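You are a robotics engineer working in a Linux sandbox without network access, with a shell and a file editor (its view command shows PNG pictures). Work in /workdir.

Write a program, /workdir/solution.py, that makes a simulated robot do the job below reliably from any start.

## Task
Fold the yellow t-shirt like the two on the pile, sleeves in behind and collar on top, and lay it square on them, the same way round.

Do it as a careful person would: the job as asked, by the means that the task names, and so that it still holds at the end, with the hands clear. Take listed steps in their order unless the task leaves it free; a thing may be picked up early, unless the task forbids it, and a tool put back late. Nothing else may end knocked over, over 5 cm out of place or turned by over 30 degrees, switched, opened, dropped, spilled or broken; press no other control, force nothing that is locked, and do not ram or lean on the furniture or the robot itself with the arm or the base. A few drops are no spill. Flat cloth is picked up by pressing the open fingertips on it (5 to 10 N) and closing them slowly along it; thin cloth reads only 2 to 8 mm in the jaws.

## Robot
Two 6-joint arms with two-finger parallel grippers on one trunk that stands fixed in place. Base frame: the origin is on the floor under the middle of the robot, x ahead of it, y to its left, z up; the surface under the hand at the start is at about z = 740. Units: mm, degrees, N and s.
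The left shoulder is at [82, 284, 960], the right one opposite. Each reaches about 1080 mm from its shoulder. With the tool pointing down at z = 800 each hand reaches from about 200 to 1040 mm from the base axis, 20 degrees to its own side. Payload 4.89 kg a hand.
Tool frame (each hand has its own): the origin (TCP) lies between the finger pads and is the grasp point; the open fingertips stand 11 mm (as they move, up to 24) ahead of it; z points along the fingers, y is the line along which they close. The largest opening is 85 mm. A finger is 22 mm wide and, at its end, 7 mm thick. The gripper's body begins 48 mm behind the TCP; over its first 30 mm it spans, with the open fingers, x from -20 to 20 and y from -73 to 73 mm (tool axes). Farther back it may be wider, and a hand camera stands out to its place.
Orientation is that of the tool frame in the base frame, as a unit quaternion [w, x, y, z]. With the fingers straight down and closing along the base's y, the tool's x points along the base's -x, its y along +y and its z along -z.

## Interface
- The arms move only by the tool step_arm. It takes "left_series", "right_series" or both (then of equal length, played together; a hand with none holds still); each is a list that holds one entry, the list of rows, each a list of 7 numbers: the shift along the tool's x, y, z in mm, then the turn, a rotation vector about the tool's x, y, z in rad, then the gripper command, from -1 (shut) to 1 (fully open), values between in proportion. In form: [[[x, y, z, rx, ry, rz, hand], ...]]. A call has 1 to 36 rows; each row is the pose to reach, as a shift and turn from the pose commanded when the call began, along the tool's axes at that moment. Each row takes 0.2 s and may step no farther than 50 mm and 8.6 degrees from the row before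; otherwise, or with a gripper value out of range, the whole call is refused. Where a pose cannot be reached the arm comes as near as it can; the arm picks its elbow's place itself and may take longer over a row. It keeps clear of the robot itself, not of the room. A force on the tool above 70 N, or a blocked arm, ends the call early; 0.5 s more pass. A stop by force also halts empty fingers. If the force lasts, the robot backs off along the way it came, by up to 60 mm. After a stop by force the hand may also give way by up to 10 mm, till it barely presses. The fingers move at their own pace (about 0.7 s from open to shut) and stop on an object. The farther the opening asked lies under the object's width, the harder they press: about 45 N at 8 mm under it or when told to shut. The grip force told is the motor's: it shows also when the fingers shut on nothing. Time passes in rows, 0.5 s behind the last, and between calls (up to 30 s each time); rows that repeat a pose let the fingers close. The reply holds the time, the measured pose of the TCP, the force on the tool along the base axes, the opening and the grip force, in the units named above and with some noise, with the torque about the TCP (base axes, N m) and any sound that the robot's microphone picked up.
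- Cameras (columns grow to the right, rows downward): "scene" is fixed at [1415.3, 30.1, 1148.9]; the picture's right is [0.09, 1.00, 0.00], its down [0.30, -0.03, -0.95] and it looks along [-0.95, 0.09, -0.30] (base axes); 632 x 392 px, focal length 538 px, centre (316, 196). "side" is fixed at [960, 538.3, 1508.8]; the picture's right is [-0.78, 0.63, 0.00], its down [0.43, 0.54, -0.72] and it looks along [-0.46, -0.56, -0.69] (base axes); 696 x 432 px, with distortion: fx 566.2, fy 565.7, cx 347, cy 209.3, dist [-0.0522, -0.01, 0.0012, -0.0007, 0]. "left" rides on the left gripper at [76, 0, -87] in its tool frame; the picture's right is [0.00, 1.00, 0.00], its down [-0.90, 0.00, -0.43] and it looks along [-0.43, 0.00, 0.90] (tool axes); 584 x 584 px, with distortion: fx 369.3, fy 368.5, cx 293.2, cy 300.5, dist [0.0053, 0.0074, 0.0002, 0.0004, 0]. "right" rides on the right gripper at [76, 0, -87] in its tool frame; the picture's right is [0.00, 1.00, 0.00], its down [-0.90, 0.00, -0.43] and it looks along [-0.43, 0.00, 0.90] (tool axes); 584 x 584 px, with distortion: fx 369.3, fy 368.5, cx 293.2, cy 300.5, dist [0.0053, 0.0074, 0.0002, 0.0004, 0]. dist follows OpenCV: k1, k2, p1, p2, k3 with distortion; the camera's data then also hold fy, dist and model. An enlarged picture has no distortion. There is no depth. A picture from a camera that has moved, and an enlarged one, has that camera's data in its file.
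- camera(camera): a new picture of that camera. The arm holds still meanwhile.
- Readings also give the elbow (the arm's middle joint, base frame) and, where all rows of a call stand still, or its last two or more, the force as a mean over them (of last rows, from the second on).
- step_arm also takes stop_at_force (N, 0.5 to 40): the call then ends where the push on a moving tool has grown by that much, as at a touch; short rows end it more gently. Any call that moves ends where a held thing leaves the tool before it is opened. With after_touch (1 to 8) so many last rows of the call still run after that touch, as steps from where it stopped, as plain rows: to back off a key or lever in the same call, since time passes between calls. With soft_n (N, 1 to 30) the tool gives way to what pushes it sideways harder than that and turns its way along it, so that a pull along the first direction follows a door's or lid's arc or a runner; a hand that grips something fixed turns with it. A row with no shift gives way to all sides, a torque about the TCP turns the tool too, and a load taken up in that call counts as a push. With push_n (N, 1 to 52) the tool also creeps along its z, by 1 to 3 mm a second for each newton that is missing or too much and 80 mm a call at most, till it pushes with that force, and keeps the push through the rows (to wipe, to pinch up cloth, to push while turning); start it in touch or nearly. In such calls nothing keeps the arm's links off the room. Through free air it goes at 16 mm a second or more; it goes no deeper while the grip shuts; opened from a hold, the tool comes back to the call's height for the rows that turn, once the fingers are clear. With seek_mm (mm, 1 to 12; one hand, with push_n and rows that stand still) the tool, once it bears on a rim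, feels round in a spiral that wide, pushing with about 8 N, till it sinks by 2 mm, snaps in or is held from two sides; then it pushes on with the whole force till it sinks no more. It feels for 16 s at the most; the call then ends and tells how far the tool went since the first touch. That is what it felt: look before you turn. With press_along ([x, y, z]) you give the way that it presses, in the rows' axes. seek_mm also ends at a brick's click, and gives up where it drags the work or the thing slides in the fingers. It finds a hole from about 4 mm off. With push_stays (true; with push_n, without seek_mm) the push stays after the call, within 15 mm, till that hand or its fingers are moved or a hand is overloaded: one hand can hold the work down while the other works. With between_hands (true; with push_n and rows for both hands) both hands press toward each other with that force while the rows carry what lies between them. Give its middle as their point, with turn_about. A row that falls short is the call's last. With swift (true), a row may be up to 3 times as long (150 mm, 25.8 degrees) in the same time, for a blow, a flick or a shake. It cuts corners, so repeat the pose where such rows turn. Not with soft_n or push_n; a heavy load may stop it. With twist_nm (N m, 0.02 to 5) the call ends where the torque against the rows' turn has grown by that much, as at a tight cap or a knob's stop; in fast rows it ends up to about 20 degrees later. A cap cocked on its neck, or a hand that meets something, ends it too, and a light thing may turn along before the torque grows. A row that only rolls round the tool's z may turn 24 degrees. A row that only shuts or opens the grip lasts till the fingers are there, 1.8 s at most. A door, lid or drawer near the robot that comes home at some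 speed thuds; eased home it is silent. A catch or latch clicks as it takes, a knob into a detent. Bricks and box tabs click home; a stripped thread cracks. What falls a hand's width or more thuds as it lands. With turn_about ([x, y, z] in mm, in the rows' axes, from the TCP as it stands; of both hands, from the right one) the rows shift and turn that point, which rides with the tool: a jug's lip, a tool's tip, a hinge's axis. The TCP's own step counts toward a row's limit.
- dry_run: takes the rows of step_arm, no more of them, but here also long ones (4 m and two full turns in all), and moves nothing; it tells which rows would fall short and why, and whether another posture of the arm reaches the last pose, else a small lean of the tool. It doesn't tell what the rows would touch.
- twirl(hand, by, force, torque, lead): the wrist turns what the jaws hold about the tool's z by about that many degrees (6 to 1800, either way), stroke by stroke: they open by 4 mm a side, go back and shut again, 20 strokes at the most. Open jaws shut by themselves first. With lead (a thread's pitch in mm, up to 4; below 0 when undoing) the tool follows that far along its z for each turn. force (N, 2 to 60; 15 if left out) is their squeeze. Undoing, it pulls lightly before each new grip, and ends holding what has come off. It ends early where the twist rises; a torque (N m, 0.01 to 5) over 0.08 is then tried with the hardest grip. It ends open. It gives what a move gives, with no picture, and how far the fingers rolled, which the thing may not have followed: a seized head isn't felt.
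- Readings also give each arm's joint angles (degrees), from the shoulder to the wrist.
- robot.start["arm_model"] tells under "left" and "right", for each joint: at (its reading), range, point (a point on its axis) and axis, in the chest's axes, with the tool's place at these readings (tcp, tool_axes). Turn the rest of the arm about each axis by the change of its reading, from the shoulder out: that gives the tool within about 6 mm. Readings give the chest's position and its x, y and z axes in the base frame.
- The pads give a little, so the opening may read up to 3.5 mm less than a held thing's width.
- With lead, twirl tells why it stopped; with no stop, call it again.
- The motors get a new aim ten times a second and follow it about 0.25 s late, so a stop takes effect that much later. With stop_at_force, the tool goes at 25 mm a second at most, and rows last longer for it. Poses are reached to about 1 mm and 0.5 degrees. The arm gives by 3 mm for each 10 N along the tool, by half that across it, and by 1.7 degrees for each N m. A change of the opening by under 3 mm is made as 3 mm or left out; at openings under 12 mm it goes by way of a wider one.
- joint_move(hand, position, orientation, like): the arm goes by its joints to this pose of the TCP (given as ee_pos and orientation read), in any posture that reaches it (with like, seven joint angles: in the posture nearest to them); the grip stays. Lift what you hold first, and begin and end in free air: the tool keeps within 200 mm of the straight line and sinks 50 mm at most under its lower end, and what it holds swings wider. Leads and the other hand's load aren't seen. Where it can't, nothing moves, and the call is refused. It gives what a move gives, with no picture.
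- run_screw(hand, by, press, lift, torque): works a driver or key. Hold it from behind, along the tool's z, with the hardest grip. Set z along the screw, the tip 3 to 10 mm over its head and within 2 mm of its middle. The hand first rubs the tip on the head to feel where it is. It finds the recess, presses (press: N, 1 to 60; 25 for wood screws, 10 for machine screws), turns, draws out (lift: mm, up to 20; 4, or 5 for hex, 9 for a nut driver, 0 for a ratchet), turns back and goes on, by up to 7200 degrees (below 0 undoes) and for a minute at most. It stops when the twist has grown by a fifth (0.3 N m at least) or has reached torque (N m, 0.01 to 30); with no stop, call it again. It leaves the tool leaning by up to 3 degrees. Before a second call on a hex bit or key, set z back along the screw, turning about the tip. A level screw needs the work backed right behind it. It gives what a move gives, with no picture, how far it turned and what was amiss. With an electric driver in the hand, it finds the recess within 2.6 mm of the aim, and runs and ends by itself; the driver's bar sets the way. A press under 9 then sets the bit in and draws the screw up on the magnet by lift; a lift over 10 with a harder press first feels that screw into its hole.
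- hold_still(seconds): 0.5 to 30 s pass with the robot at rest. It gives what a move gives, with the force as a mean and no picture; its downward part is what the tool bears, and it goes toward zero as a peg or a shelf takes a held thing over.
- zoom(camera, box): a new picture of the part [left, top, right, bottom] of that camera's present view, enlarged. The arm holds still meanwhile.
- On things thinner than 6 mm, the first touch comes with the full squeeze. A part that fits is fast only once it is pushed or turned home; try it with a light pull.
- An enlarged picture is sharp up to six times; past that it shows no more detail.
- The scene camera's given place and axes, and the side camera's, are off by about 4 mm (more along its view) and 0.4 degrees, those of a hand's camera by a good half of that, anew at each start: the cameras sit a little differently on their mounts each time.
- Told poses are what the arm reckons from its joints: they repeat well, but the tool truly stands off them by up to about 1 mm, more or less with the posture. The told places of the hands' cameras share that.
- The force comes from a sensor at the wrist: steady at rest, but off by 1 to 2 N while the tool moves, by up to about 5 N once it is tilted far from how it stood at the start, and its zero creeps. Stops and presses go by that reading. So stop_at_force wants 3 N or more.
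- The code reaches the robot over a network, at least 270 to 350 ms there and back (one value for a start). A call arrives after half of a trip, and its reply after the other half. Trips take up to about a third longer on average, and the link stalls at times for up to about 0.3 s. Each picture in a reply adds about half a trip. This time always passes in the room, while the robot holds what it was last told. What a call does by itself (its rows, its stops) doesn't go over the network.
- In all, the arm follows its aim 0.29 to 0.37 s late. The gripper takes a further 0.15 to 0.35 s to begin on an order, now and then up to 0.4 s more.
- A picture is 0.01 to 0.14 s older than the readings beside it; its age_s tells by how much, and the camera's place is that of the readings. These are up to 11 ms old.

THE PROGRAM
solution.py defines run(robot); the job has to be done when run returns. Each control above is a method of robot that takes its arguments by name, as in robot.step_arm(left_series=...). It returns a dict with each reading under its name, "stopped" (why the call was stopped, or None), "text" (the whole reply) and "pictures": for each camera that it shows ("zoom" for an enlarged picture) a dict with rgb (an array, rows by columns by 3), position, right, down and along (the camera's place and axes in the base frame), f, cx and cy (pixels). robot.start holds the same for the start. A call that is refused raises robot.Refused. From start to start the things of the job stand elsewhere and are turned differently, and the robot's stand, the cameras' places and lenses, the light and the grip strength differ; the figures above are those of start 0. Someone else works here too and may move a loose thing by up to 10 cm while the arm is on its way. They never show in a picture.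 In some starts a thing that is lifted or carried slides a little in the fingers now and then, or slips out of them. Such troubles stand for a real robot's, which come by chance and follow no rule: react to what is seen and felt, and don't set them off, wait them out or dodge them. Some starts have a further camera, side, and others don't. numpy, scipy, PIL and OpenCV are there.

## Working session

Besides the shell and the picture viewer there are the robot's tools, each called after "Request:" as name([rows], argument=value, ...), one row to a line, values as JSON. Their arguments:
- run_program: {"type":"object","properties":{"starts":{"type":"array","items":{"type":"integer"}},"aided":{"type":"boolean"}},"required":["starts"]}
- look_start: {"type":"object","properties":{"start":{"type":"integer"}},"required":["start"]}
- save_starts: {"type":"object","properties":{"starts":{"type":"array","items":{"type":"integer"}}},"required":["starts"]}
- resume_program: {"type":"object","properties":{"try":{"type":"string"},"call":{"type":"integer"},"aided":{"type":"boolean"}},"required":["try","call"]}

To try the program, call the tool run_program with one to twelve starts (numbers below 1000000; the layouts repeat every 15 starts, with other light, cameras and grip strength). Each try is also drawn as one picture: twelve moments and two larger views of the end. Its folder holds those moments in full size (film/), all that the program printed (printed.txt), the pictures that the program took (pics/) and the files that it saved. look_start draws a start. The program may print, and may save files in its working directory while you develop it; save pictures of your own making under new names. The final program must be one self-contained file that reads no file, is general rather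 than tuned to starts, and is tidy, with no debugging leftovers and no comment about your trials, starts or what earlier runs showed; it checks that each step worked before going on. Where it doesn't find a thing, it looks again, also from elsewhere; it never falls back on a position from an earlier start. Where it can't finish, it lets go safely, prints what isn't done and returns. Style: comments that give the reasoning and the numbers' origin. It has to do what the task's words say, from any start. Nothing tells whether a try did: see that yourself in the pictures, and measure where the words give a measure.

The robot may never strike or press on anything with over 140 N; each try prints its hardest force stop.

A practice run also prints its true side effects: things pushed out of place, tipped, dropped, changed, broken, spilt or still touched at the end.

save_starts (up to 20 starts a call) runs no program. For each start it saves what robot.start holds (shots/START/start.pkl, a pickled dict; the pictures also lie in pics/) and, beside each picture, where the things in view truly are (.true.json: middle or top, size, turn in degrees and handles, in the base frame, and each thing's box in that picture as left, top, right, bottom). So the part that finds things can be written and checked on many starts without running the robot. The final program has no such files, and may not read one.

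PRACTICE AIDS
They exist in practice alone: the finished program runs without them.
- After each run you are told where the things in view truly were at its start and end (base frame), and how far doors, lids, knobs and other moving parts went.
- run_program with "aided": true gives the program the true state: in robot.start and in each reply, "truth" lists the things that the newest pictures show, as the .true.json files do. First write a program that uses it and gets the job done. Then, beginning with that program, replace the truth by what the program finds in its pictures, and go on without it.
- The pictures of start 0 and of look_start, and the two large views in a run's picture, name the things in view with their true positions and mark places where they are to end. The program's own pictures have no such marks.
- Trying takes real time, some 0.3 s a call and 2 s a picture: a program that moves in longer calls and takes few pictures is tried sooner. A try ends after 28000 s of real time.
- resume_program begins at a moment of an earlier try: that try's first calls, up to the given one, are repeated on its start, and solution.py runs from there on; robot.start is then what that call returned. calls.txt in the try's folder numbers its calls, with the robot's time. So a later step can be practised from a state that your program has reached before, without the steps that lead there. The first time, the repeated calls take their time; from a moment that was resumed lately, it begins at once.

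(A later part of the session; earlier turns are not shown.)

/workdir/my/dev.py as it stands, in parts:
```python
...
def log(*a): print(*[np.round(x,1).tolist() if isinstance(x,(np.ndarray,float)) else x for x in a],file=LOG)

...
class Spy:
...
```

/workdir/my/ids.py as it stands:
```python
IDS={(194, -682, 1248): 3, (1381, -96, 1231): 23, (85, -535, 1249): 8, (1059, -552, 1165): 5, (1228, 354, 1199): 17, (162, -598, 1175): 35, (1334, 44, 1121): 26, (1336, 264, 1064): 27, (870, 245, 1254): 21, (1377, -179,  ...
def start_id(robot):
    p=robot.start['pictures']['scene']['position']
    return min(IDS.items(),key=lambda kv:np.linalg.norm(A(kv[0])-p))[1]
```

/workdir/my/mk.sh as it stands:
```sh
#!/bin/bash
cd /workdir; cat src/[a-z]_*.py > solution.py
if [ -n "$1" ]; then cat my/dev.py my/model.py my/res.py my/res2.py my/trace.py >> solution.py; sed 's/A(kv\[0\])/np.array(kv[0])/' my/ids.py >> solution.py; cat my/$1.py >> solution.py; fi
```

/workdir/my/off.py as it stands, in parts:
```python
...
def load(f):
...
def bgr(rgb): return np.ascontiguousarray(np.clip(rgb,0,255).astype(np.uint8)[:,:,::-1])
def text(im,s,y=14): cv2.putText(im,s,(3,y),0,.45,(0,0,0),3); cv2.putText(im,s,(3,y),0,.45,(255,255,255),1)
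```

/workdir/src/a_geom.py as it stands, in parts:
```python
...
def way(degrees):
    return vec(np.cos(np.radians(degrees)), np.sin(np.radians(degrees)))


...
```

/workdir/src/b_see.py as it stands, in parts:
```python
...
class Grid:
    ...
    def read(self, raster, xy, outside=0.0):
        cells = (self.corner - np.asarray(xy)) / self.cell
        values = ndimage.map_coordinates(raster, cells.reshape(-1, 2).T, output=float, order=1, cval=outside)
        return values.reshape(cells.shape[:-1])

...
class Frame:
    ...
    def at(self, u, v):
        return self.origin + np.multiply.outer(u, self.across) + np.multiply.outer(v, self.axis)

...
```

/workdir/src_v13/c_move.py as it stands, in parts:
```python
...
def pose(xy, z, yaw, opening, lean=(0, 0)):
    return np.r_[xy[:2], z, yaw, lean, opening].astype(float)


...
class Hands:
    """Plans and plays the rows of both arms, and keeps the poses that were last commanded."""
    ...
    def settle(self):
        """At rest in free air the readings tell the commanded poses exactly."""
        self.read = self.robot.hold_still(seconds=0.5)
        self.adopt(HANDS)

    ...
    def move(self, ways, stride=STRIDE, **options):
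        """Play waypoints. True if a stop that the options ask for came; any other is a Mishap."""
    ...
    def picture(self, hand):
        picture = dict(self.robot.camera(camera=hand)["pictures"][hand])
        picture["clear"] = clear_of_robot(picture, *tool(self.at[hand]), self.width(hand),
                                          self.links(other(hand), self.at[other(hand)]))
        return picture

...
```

View /workdir/my/v.png

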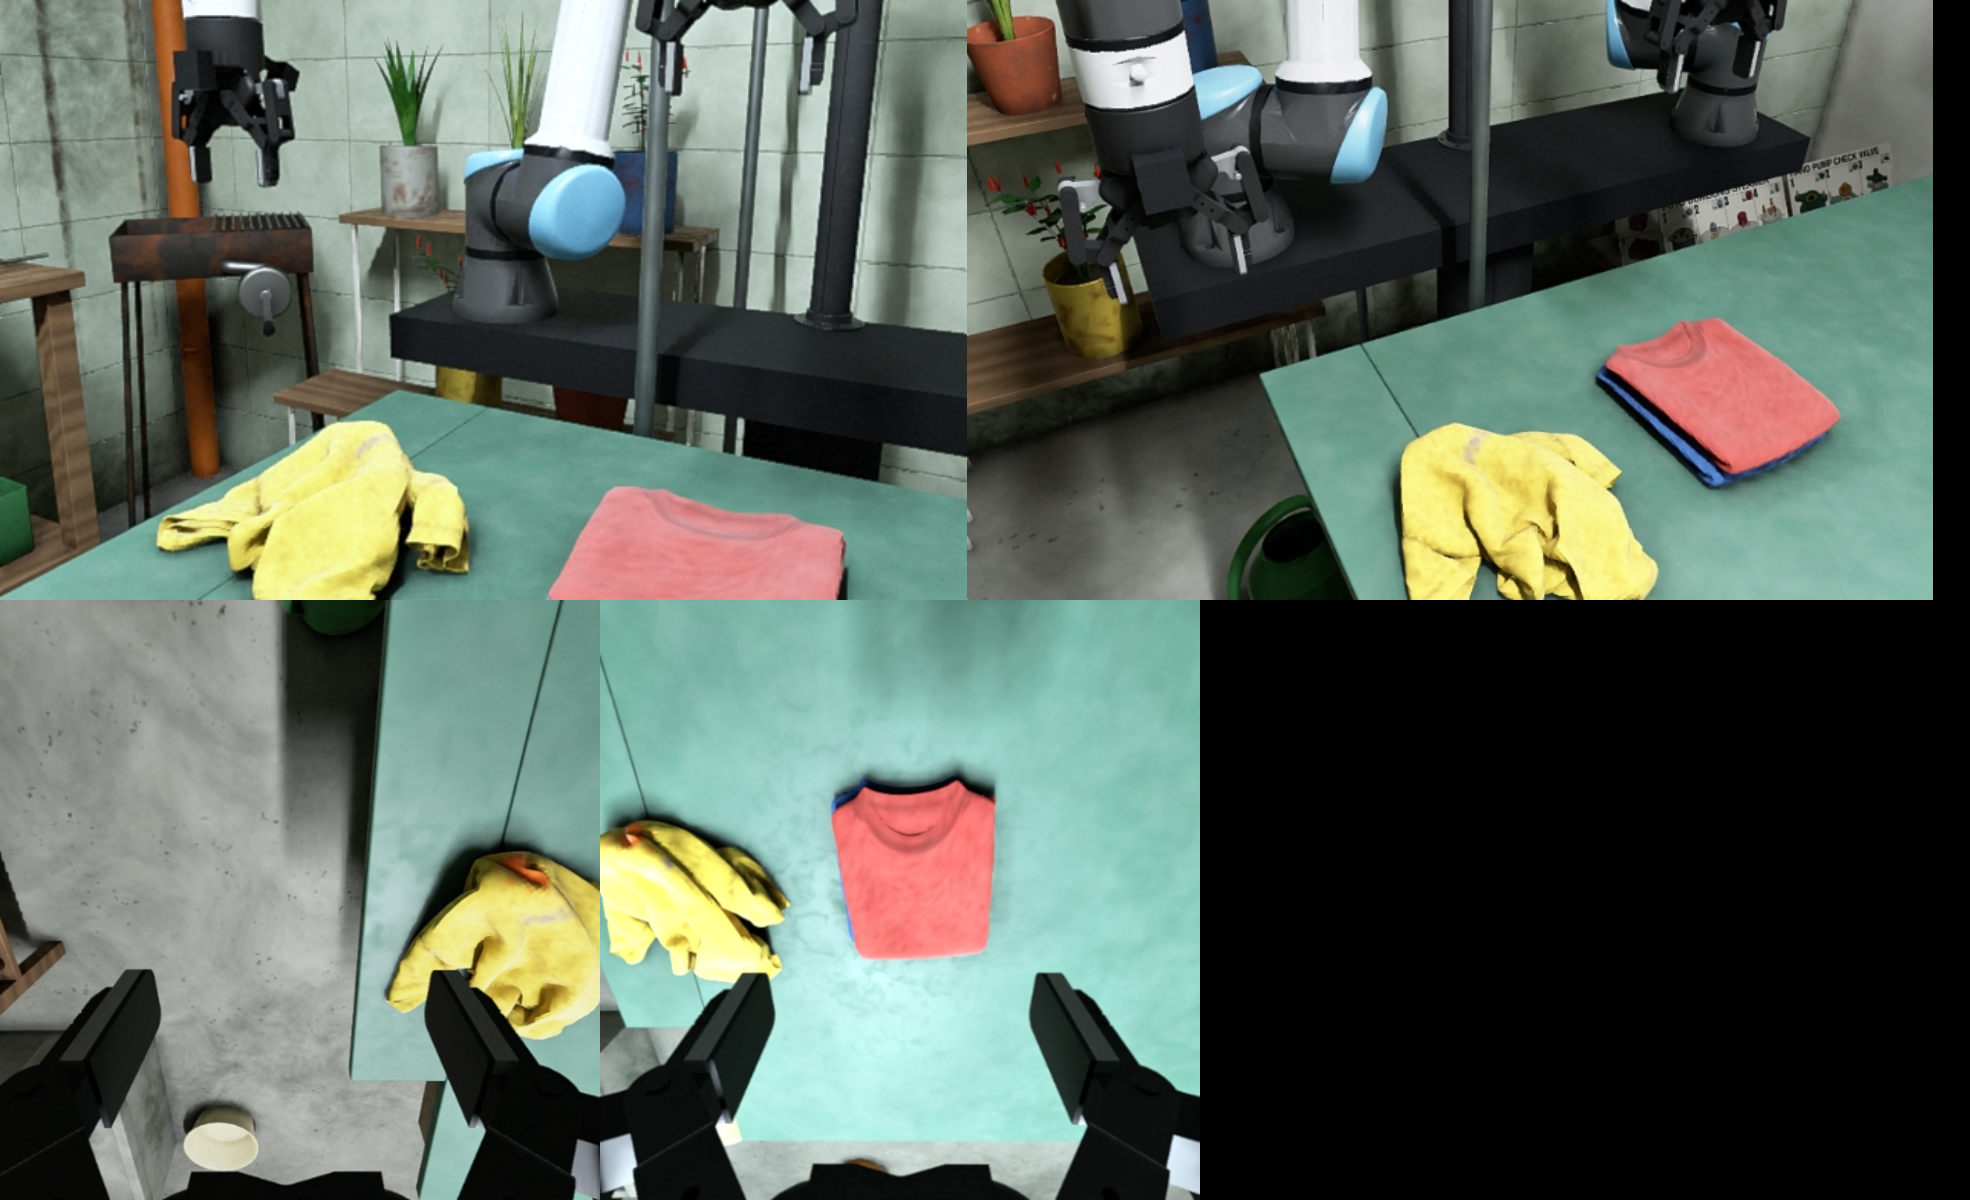

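View /workdir/runs/014_start6/film.png

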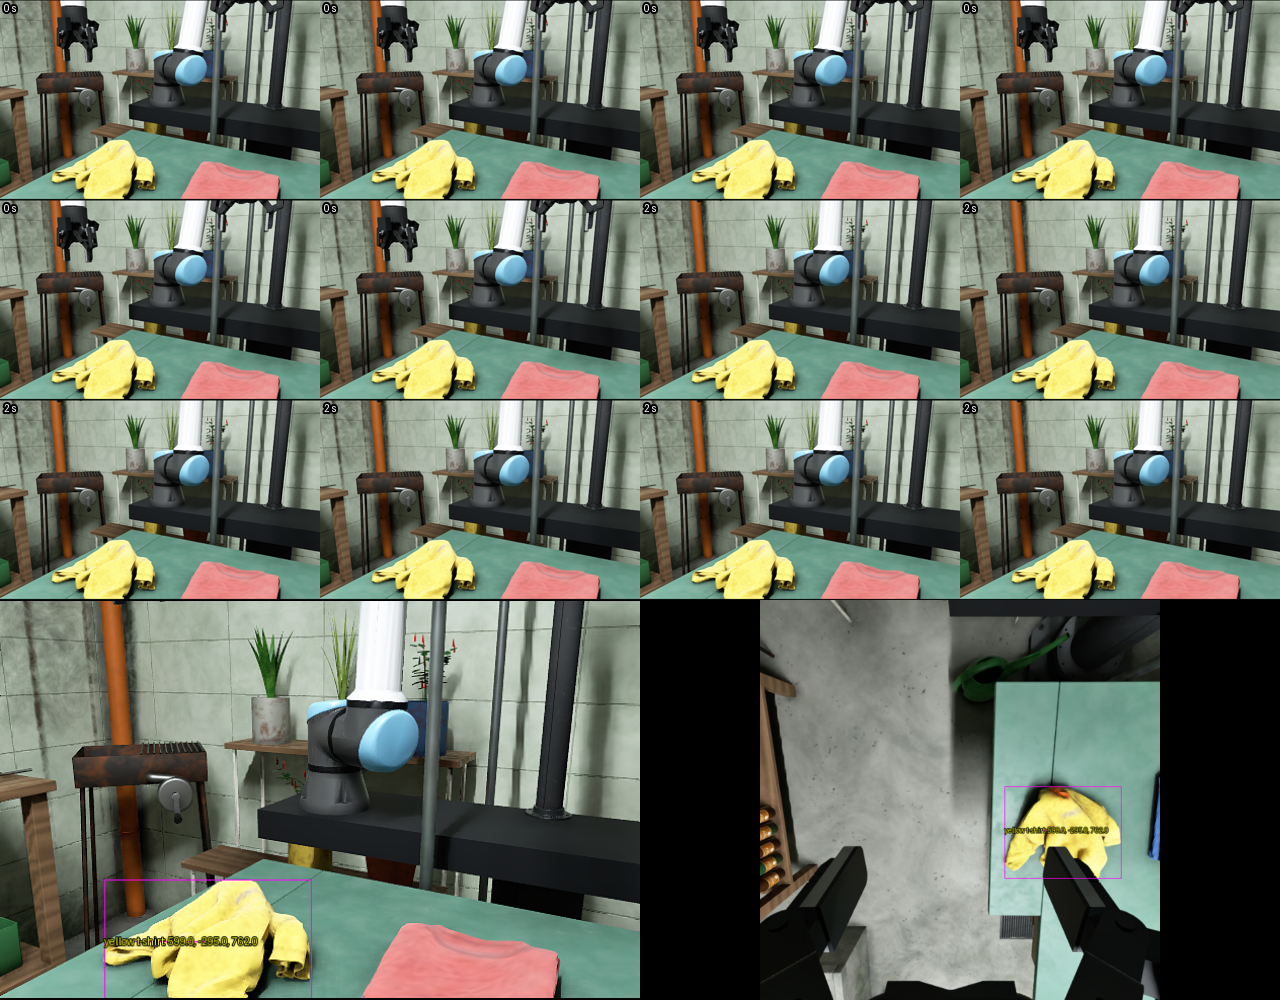

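```bash
cd /workdir && rm -f my/v.png; cat > my/d20.py <<'E'
exec(open('/workdir/my/off.py').read())
ims=[]
for s in (0,14,13,9):
    for n in ('p03_s','p04_s'):
        p=load(f'/workdir/runs/014_start{s}/{n}.pkl')[0]; im=cv2.resize(bgr(p['rgb']),(480,480)); text(im,f'{s} {n} {np.round(p["position"])}'); ims.append(im)
top=np.vstack([np.hstack(ims[:4]),np.hstack(ims[4:])])
s=pickle.load(open('/workdir/shots/21/start.pkl','rb')); ims=[cv2.resize(bgr(p['rgb']),(int(p['rgb'].shape[1]*400/p['rgb'].shape[0]),400)) for c,p in s['pictures'].items()]
r=np.hstack(ims)[:,:1920]; cv2.imwrite('/workdir/my/v.png',np.vstack([top,np.pad(r,((0,0),(0,1920-r.shape[1]),(0,0)))]))
print({c:np.round(p['position']).tolist() for c,p in s['pictures'].items()},s['left_ee_pos'],s['right_ee_pos'])
E
python my/d20.py
```

```text
{'scene': [870.0, 245.0, 1254.0], 'right': [444.0, -618.0, 1138.0], 'left': [306.0, -65.0, 1192.0], 'side': [906.0, -440.0, 1574.0]} [382.1, -65.7, 1104.9] [520.1, -617.4, 1051.9]
```

View /workdir/my/v.png

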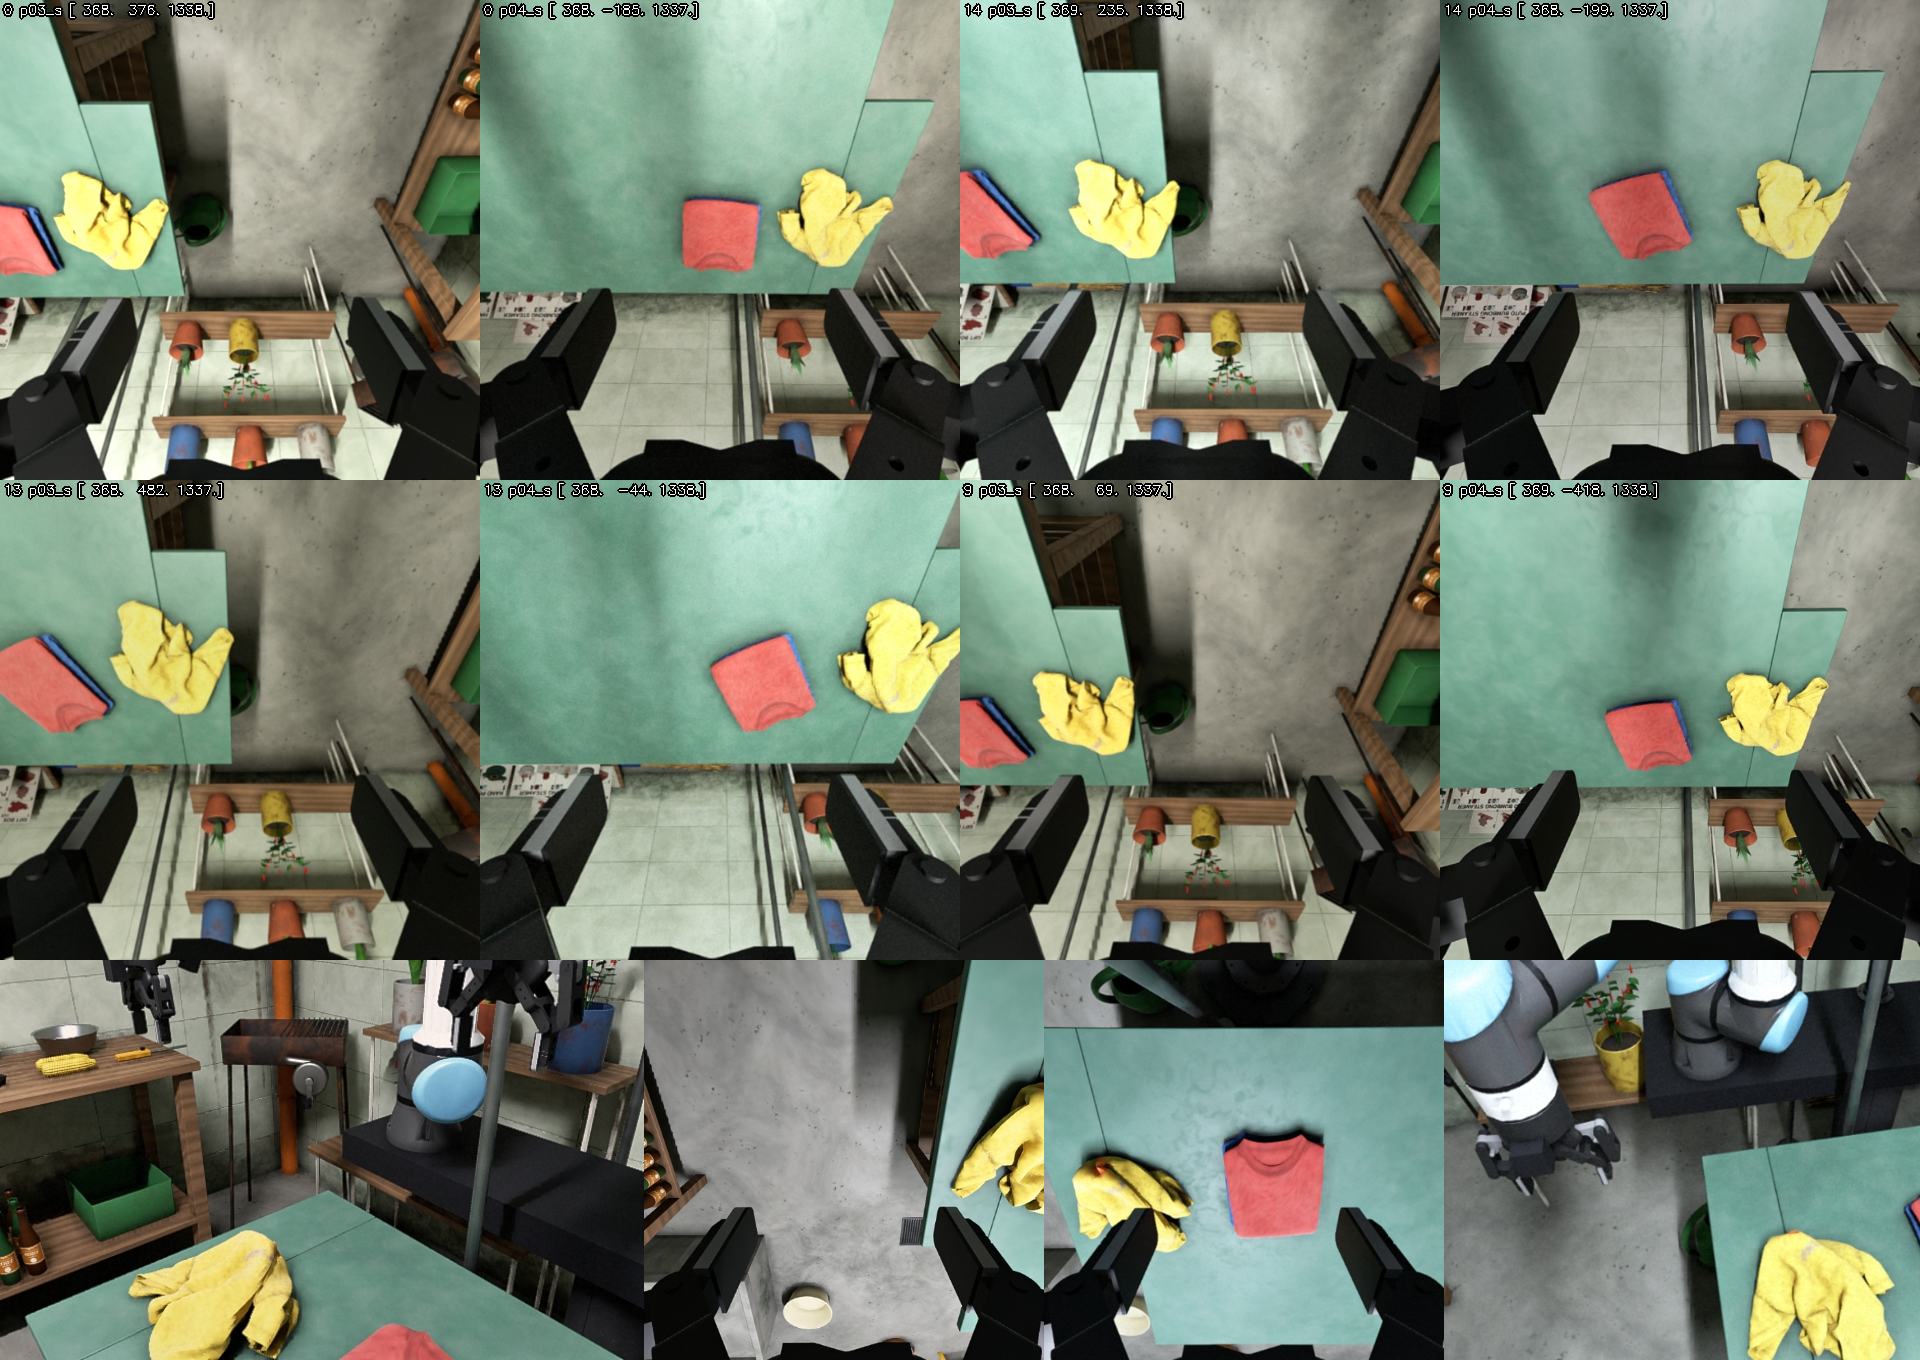

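```bash
cd /workdir && cat > my/e15.py <<'E'
def run(robot):
    r=Spy(robot,400); H=Hands(r); six=H.at['right'][1]<-450
    views=[('right',(560,-520),1000,115,66),('right',(700,-420),980,135,66),('right',(520,-620),1000,95,66),('right',(800,-330),950,160,45)] if six else [('right',(600,-200),1150,0,62),('right',(600,-450),1150,-10,62),('left',(600,300),1200,-20,62)]
    for h,xy,z,yaw,lean in views:
        try:
            H.move({h:[pose(xy,z,yaw,85,lean*way(yaw))]}); H.settle(); H.picture(h)
        except Mishap as e: log('x',e)
E
my/mk.sh e15
```

```text
(no output)
```

Request:
run_program(starts=[0,6], aided=true)

```text
start 0: the program ran to its end; ended at 13 s after 9 calls; force stops 0; side effects: none; picture: runs/015_start0/film.png
truly, at the start (base frame, mm): yellow t-shirt middle [801.0, 66.0, 762.0], its own corners (two of the hem, then the upper outer ends) [[767.0, 85.0, 742.0], [749.0, 69.0, 742.0], [782.0, -23.0, 741.0], [730.0, 183.0, 743.0]], the middle of its top edge [817.0, 114.0, 741.0], 27% lying open; folded red t-shirt middle [839.0, -186.0, 771.0], turned -93.0 degrees; folded blue t-shirt middle [849.0, -187.0, 750.0], turned -96.0 degrees
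truly, at the end (base frame, mm): yellow t-shirt middle [801.0, 66.0, 762.0], its own corners (two of the hem, then the upper outer ends) [[767.0, 85.0, 742.0], [749.0, 69.0, 742.0], [782.0, -23.0, 741.0], [730.0, 183.0, 743.0]], the middle of its top edge [817.0, 114.0, 741.0], 27% lying open

start 6: the program ran to its end; ended at 6 s after 3 calls; force stops 0; side effects: none; picture: runs/015_start6/film.png
truly, at the start (base frame, mm): yellow t-shirt middle [599.0, -295.0, 762.0], its own corners (two of the hem, then the upper outer ends) [[636.0, -306.0, 742.0], [650.0, -287.0, 741.0], [600.0, -204.0, 741.0], [691.0, -395.0, 743.0]], the middle of its top edge [593.0, -345.0, 741.0], 27% lying open; folded red t-shirt middle [560.0, -9.0, 771.0], turned 93.0 degrees; folded blue t-shirt middle [548.0, -15.0, 750.0], turned 91.0 degrees
truly, at the end (base frame, mm): yellow t-shirt middle [599.0, -295.0, 762.0], its own corners (two of the hem, then the upper outer ends) [[636.0, -306.0, 742.0], [650.0, -287.0, 741.0], [600.0, -204.0, 741.0], [691.0, -395.0, 743.0]], the middle of its top edge [593.0, -345.0, 741.0], 27% lying open; folded red t-shirt middle [560.0, -9.0, 771.0], turned 93.0 degrees; folded blue t-shirt middle [548.0, -15.0, 750.0], turned 91.0 degrees
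```

```bash
cd /workdir && rm -f my/v.png; cut -c1-120 runs/015_start*/log.txt; cat > my/d20.py <<'E'
exec(open('/workdir/my/off.py').read())
ims=[]
for f in sorted(glob.glob('/workdir/runs/015_start*/p*.pkl')):
    p=load(f)[0]; im=cv2.resize(bgr(p['rgb'][::-1,::-1].copy()),(490,490)); text(im,f[22:]+f' {np.round(p["position"])}'); ims.append(im)
ims+=[ims[0]*0]*(-len(ims)%4); cv2.imwrite('/workdir/my/v.png',np.vstack([np.hstack(ims[i:i+4]) for i in range(0,len(ims),4)]))
E
python my/d20.py
```

```text
t=2.5 #1 real=2 | r8 [579, -200, 1161] F=[1.5, 0.2, -4.2] w=85.1 
pic p01_s #3 {'own_corners': [[767.0, 85.0, 742.0], [749.0, 69.0, 742.0], [782.0, -23.0, 741.0], [730.0, 183.0, 743.0]],
t=6.6 #4 real=2 | r6 [577, -447, 1161] F=[2.4, -0.9, -4.5] w=85.1 
pic p02_s #6 {'own_corners': [[767.0, 85.0, 742.0], [749.0, 69.0, 742.0], [782.0, -23.0, 741.0], [730.0, 183.0, 743.0]],
t=11.2 #7 real=3 | l8 [580, 307, 1212] F=[-0.7, -2.1, -4.2] w=85.1 
pic p03_s #9 {'own_corners': [[767.0, 85.0, 742.0], [749.0, 69.0, 742.0], [782.0, -23.0, 741.0], [730.0, 183.0, 743.0]],
MISHAP a pose is out of reach
x a pose is out of reach
MISHAP a pose is out of reach
x a pose is out of reach
t=3.9 #1 real=3 | r15 [522, -642, 1009] F=[-0.6, 1.5, 2.7] w=85.1 
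pic p01_s #3 {'own_corners': [[636.0, -306.0, 742.0], [650.0, -287.0, 741.0], [600.0, -204.0, 741.0], [691.0, -395.0, 74
MISHAP a pose is out of reach
x a pose is out of reach
```

View /workdir/my/v.png

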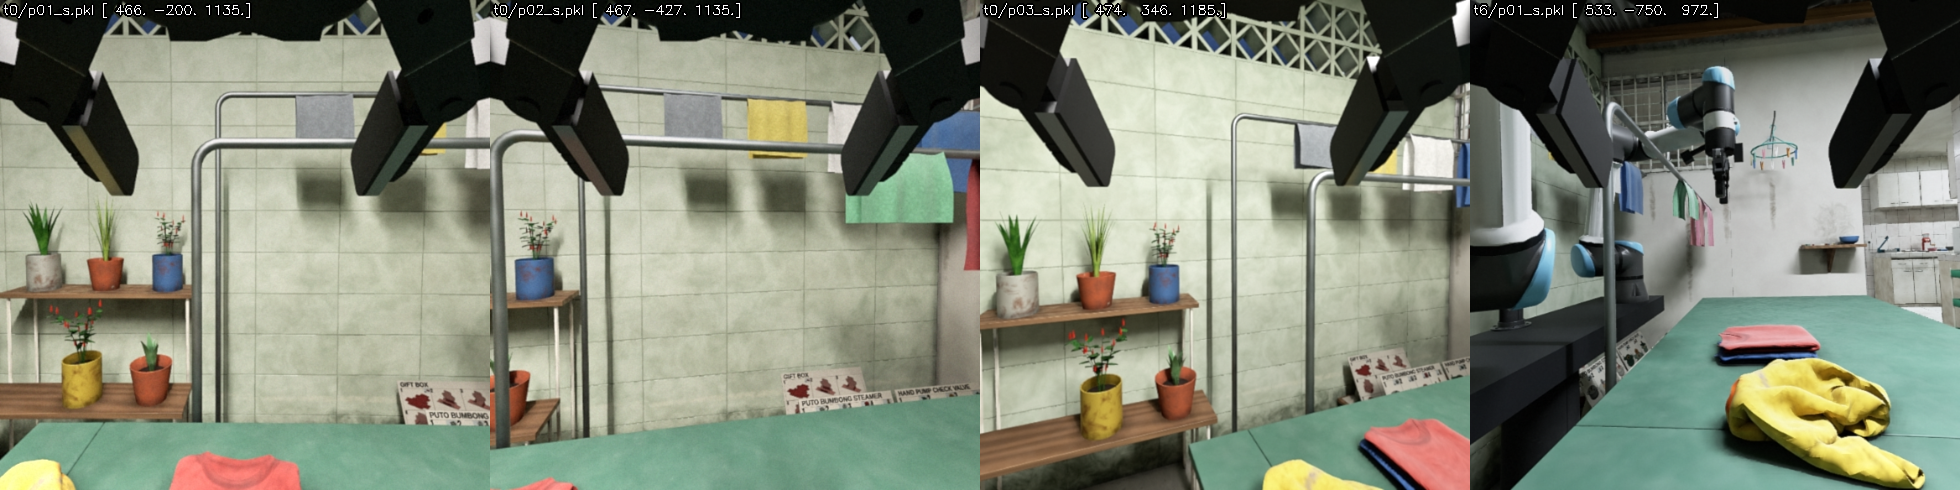

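```bash
cd /workdir && for s in 2 3 4 5 8 9 10 12 13 14; do echo -n "$s: "; grep -h "^pull\|^plan_lay" runs/014_start$s/log.txt | awk '/^plan/{printf " ||"} /^pull/{printf " %d:%s",$2,$3} END{print ""}'; done; grep -B6 -A3 MISHAP runs/014_start9/log.txt | cut -c1-170
```

```text
2:  || 195:0.0 217:0.0 239:0.3 261:0.5 283:0.2 305:0.5 326:0.8 || 248:0.0 258:0.2 269:0.2 279:1.4 || 256:0.0 267:0.1 277:0.4 288:1.5
3:  || 204:0.0 226:0.2 248:0.5 270:0.0 291:0.3 314:0.4 336:0.0 358:0.2 380:0.4 402:0.6 424:0.8 || 246:0.0 258:0.4 268:0.1 280:0.5 290:1.8
4:  || 206:0.0 227:0.4 249:0.4 271:0.4 293:0.6 315:0.6 337:0.5 359:0.6 381:0.6 403:1.1 || 243:0.0 253:0.5 264:0.4 275:1.0
5:  || 203:0.0 225:0.4 246:0.0 269:0.2 291:0.0 312:0.3 335:0.4 356:0.2 379:0.7 400:0.3 423:0.2 444:1.7 || 235:0.0 247:0.9
8:  || 205:0.0 229:0.5 250:0.3 272:0.2 294:0.2 316:0.4 338:0.6 360:0.4 381:0.6 404:0.8 || 250:0.0 261:0.3 272:0.4 283:0.7 294:1.6
9:  || 178:0.0 201:1.0 || 392:0.0 415:0.8 437:1.4 || 244:0.0 255:0.4 266:0.5 277:1.3
10:  || 169:0.0 191:0.0 214:0.0 236:0.2 257:0.4 279:0.4 301:0.3 324:0.2 346:0.4 367:0.6 389:0.7 411:1.2 || 233:0.0 243:0.6 255:0.5 266:0.4 277:1.4
12:  || 178:0.0 199:0.3 220:0.4 243:0.7 264:0.6 287:0.3 308:0.4 331:0.4 353:0.8 || 245:0.0 256:0.2 266:0.4 278:0.9
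13:  || 194:0.0 216:0.2 239:0.4 259:0.4 282:0.7 304:0.9 || 254:0.0 265:0.4 276:0.7 286:1.0
14:  || 164:0.0 186:0.3 208:0.6 230:0.4 252:0.3 274:0.3 296:0.2 317:0.4 340:0.5 361:1.6 || 241:0.0 252:0.5 263:0.5 273:1.2
plan_lay 20 [890.3, -497.8] ([360.0, -420.0], 180, (0, 180))
t=60.0 #30 real=209 | l32 [766, -119, 767] F=[2.1, 1.2, 7.0] w=6.7 | r32 [848, -294, 768] F=[-1.4, 1.9, 9.7] w=6.7 
t=63.7 #31 real=91 | l13 [705, -326, 1102] F=[-0.8, 1.4, 0.5] w=6.1 | r13 [711, -510, 1104] F=[0.1, 0.0, 0.5] w=6.4 
pull 178.6 0.0 [-0.1, 2.0, 1.0] [0.2, -0.2, 0.6]
t=66.2 #33 real=23 | l1 [708, -315, 1101] F=[-0.7, 0.8, 0.7] w=6.1 | r1 [711, -520, 1104] F=[0.1, 0.4, 0.4] w=6.4 
pull 201.2 1.0 [-0.7, 0.6, 0.7] [0.0, 0.3, 0.5]
MISHAP a pose is out of reach
t=69.8 #35 real=43 | l3 [708, -315, 1109] F=[-0.6, 1.7, 0.4] w=36.0 
t=74.0 #36 real=55 | l13 [419, 219, 1145] F=[0.8, -0.6, -0.9] w=36.0 | r13 [711, -520, 1104] F=[-0.1, -0.2, 0.3] w=6.4 
t=79.9 #37 real=112 | r25 [533, -624, 778] F=[-0.1, 0.6, 0.0] w=6.1 
```

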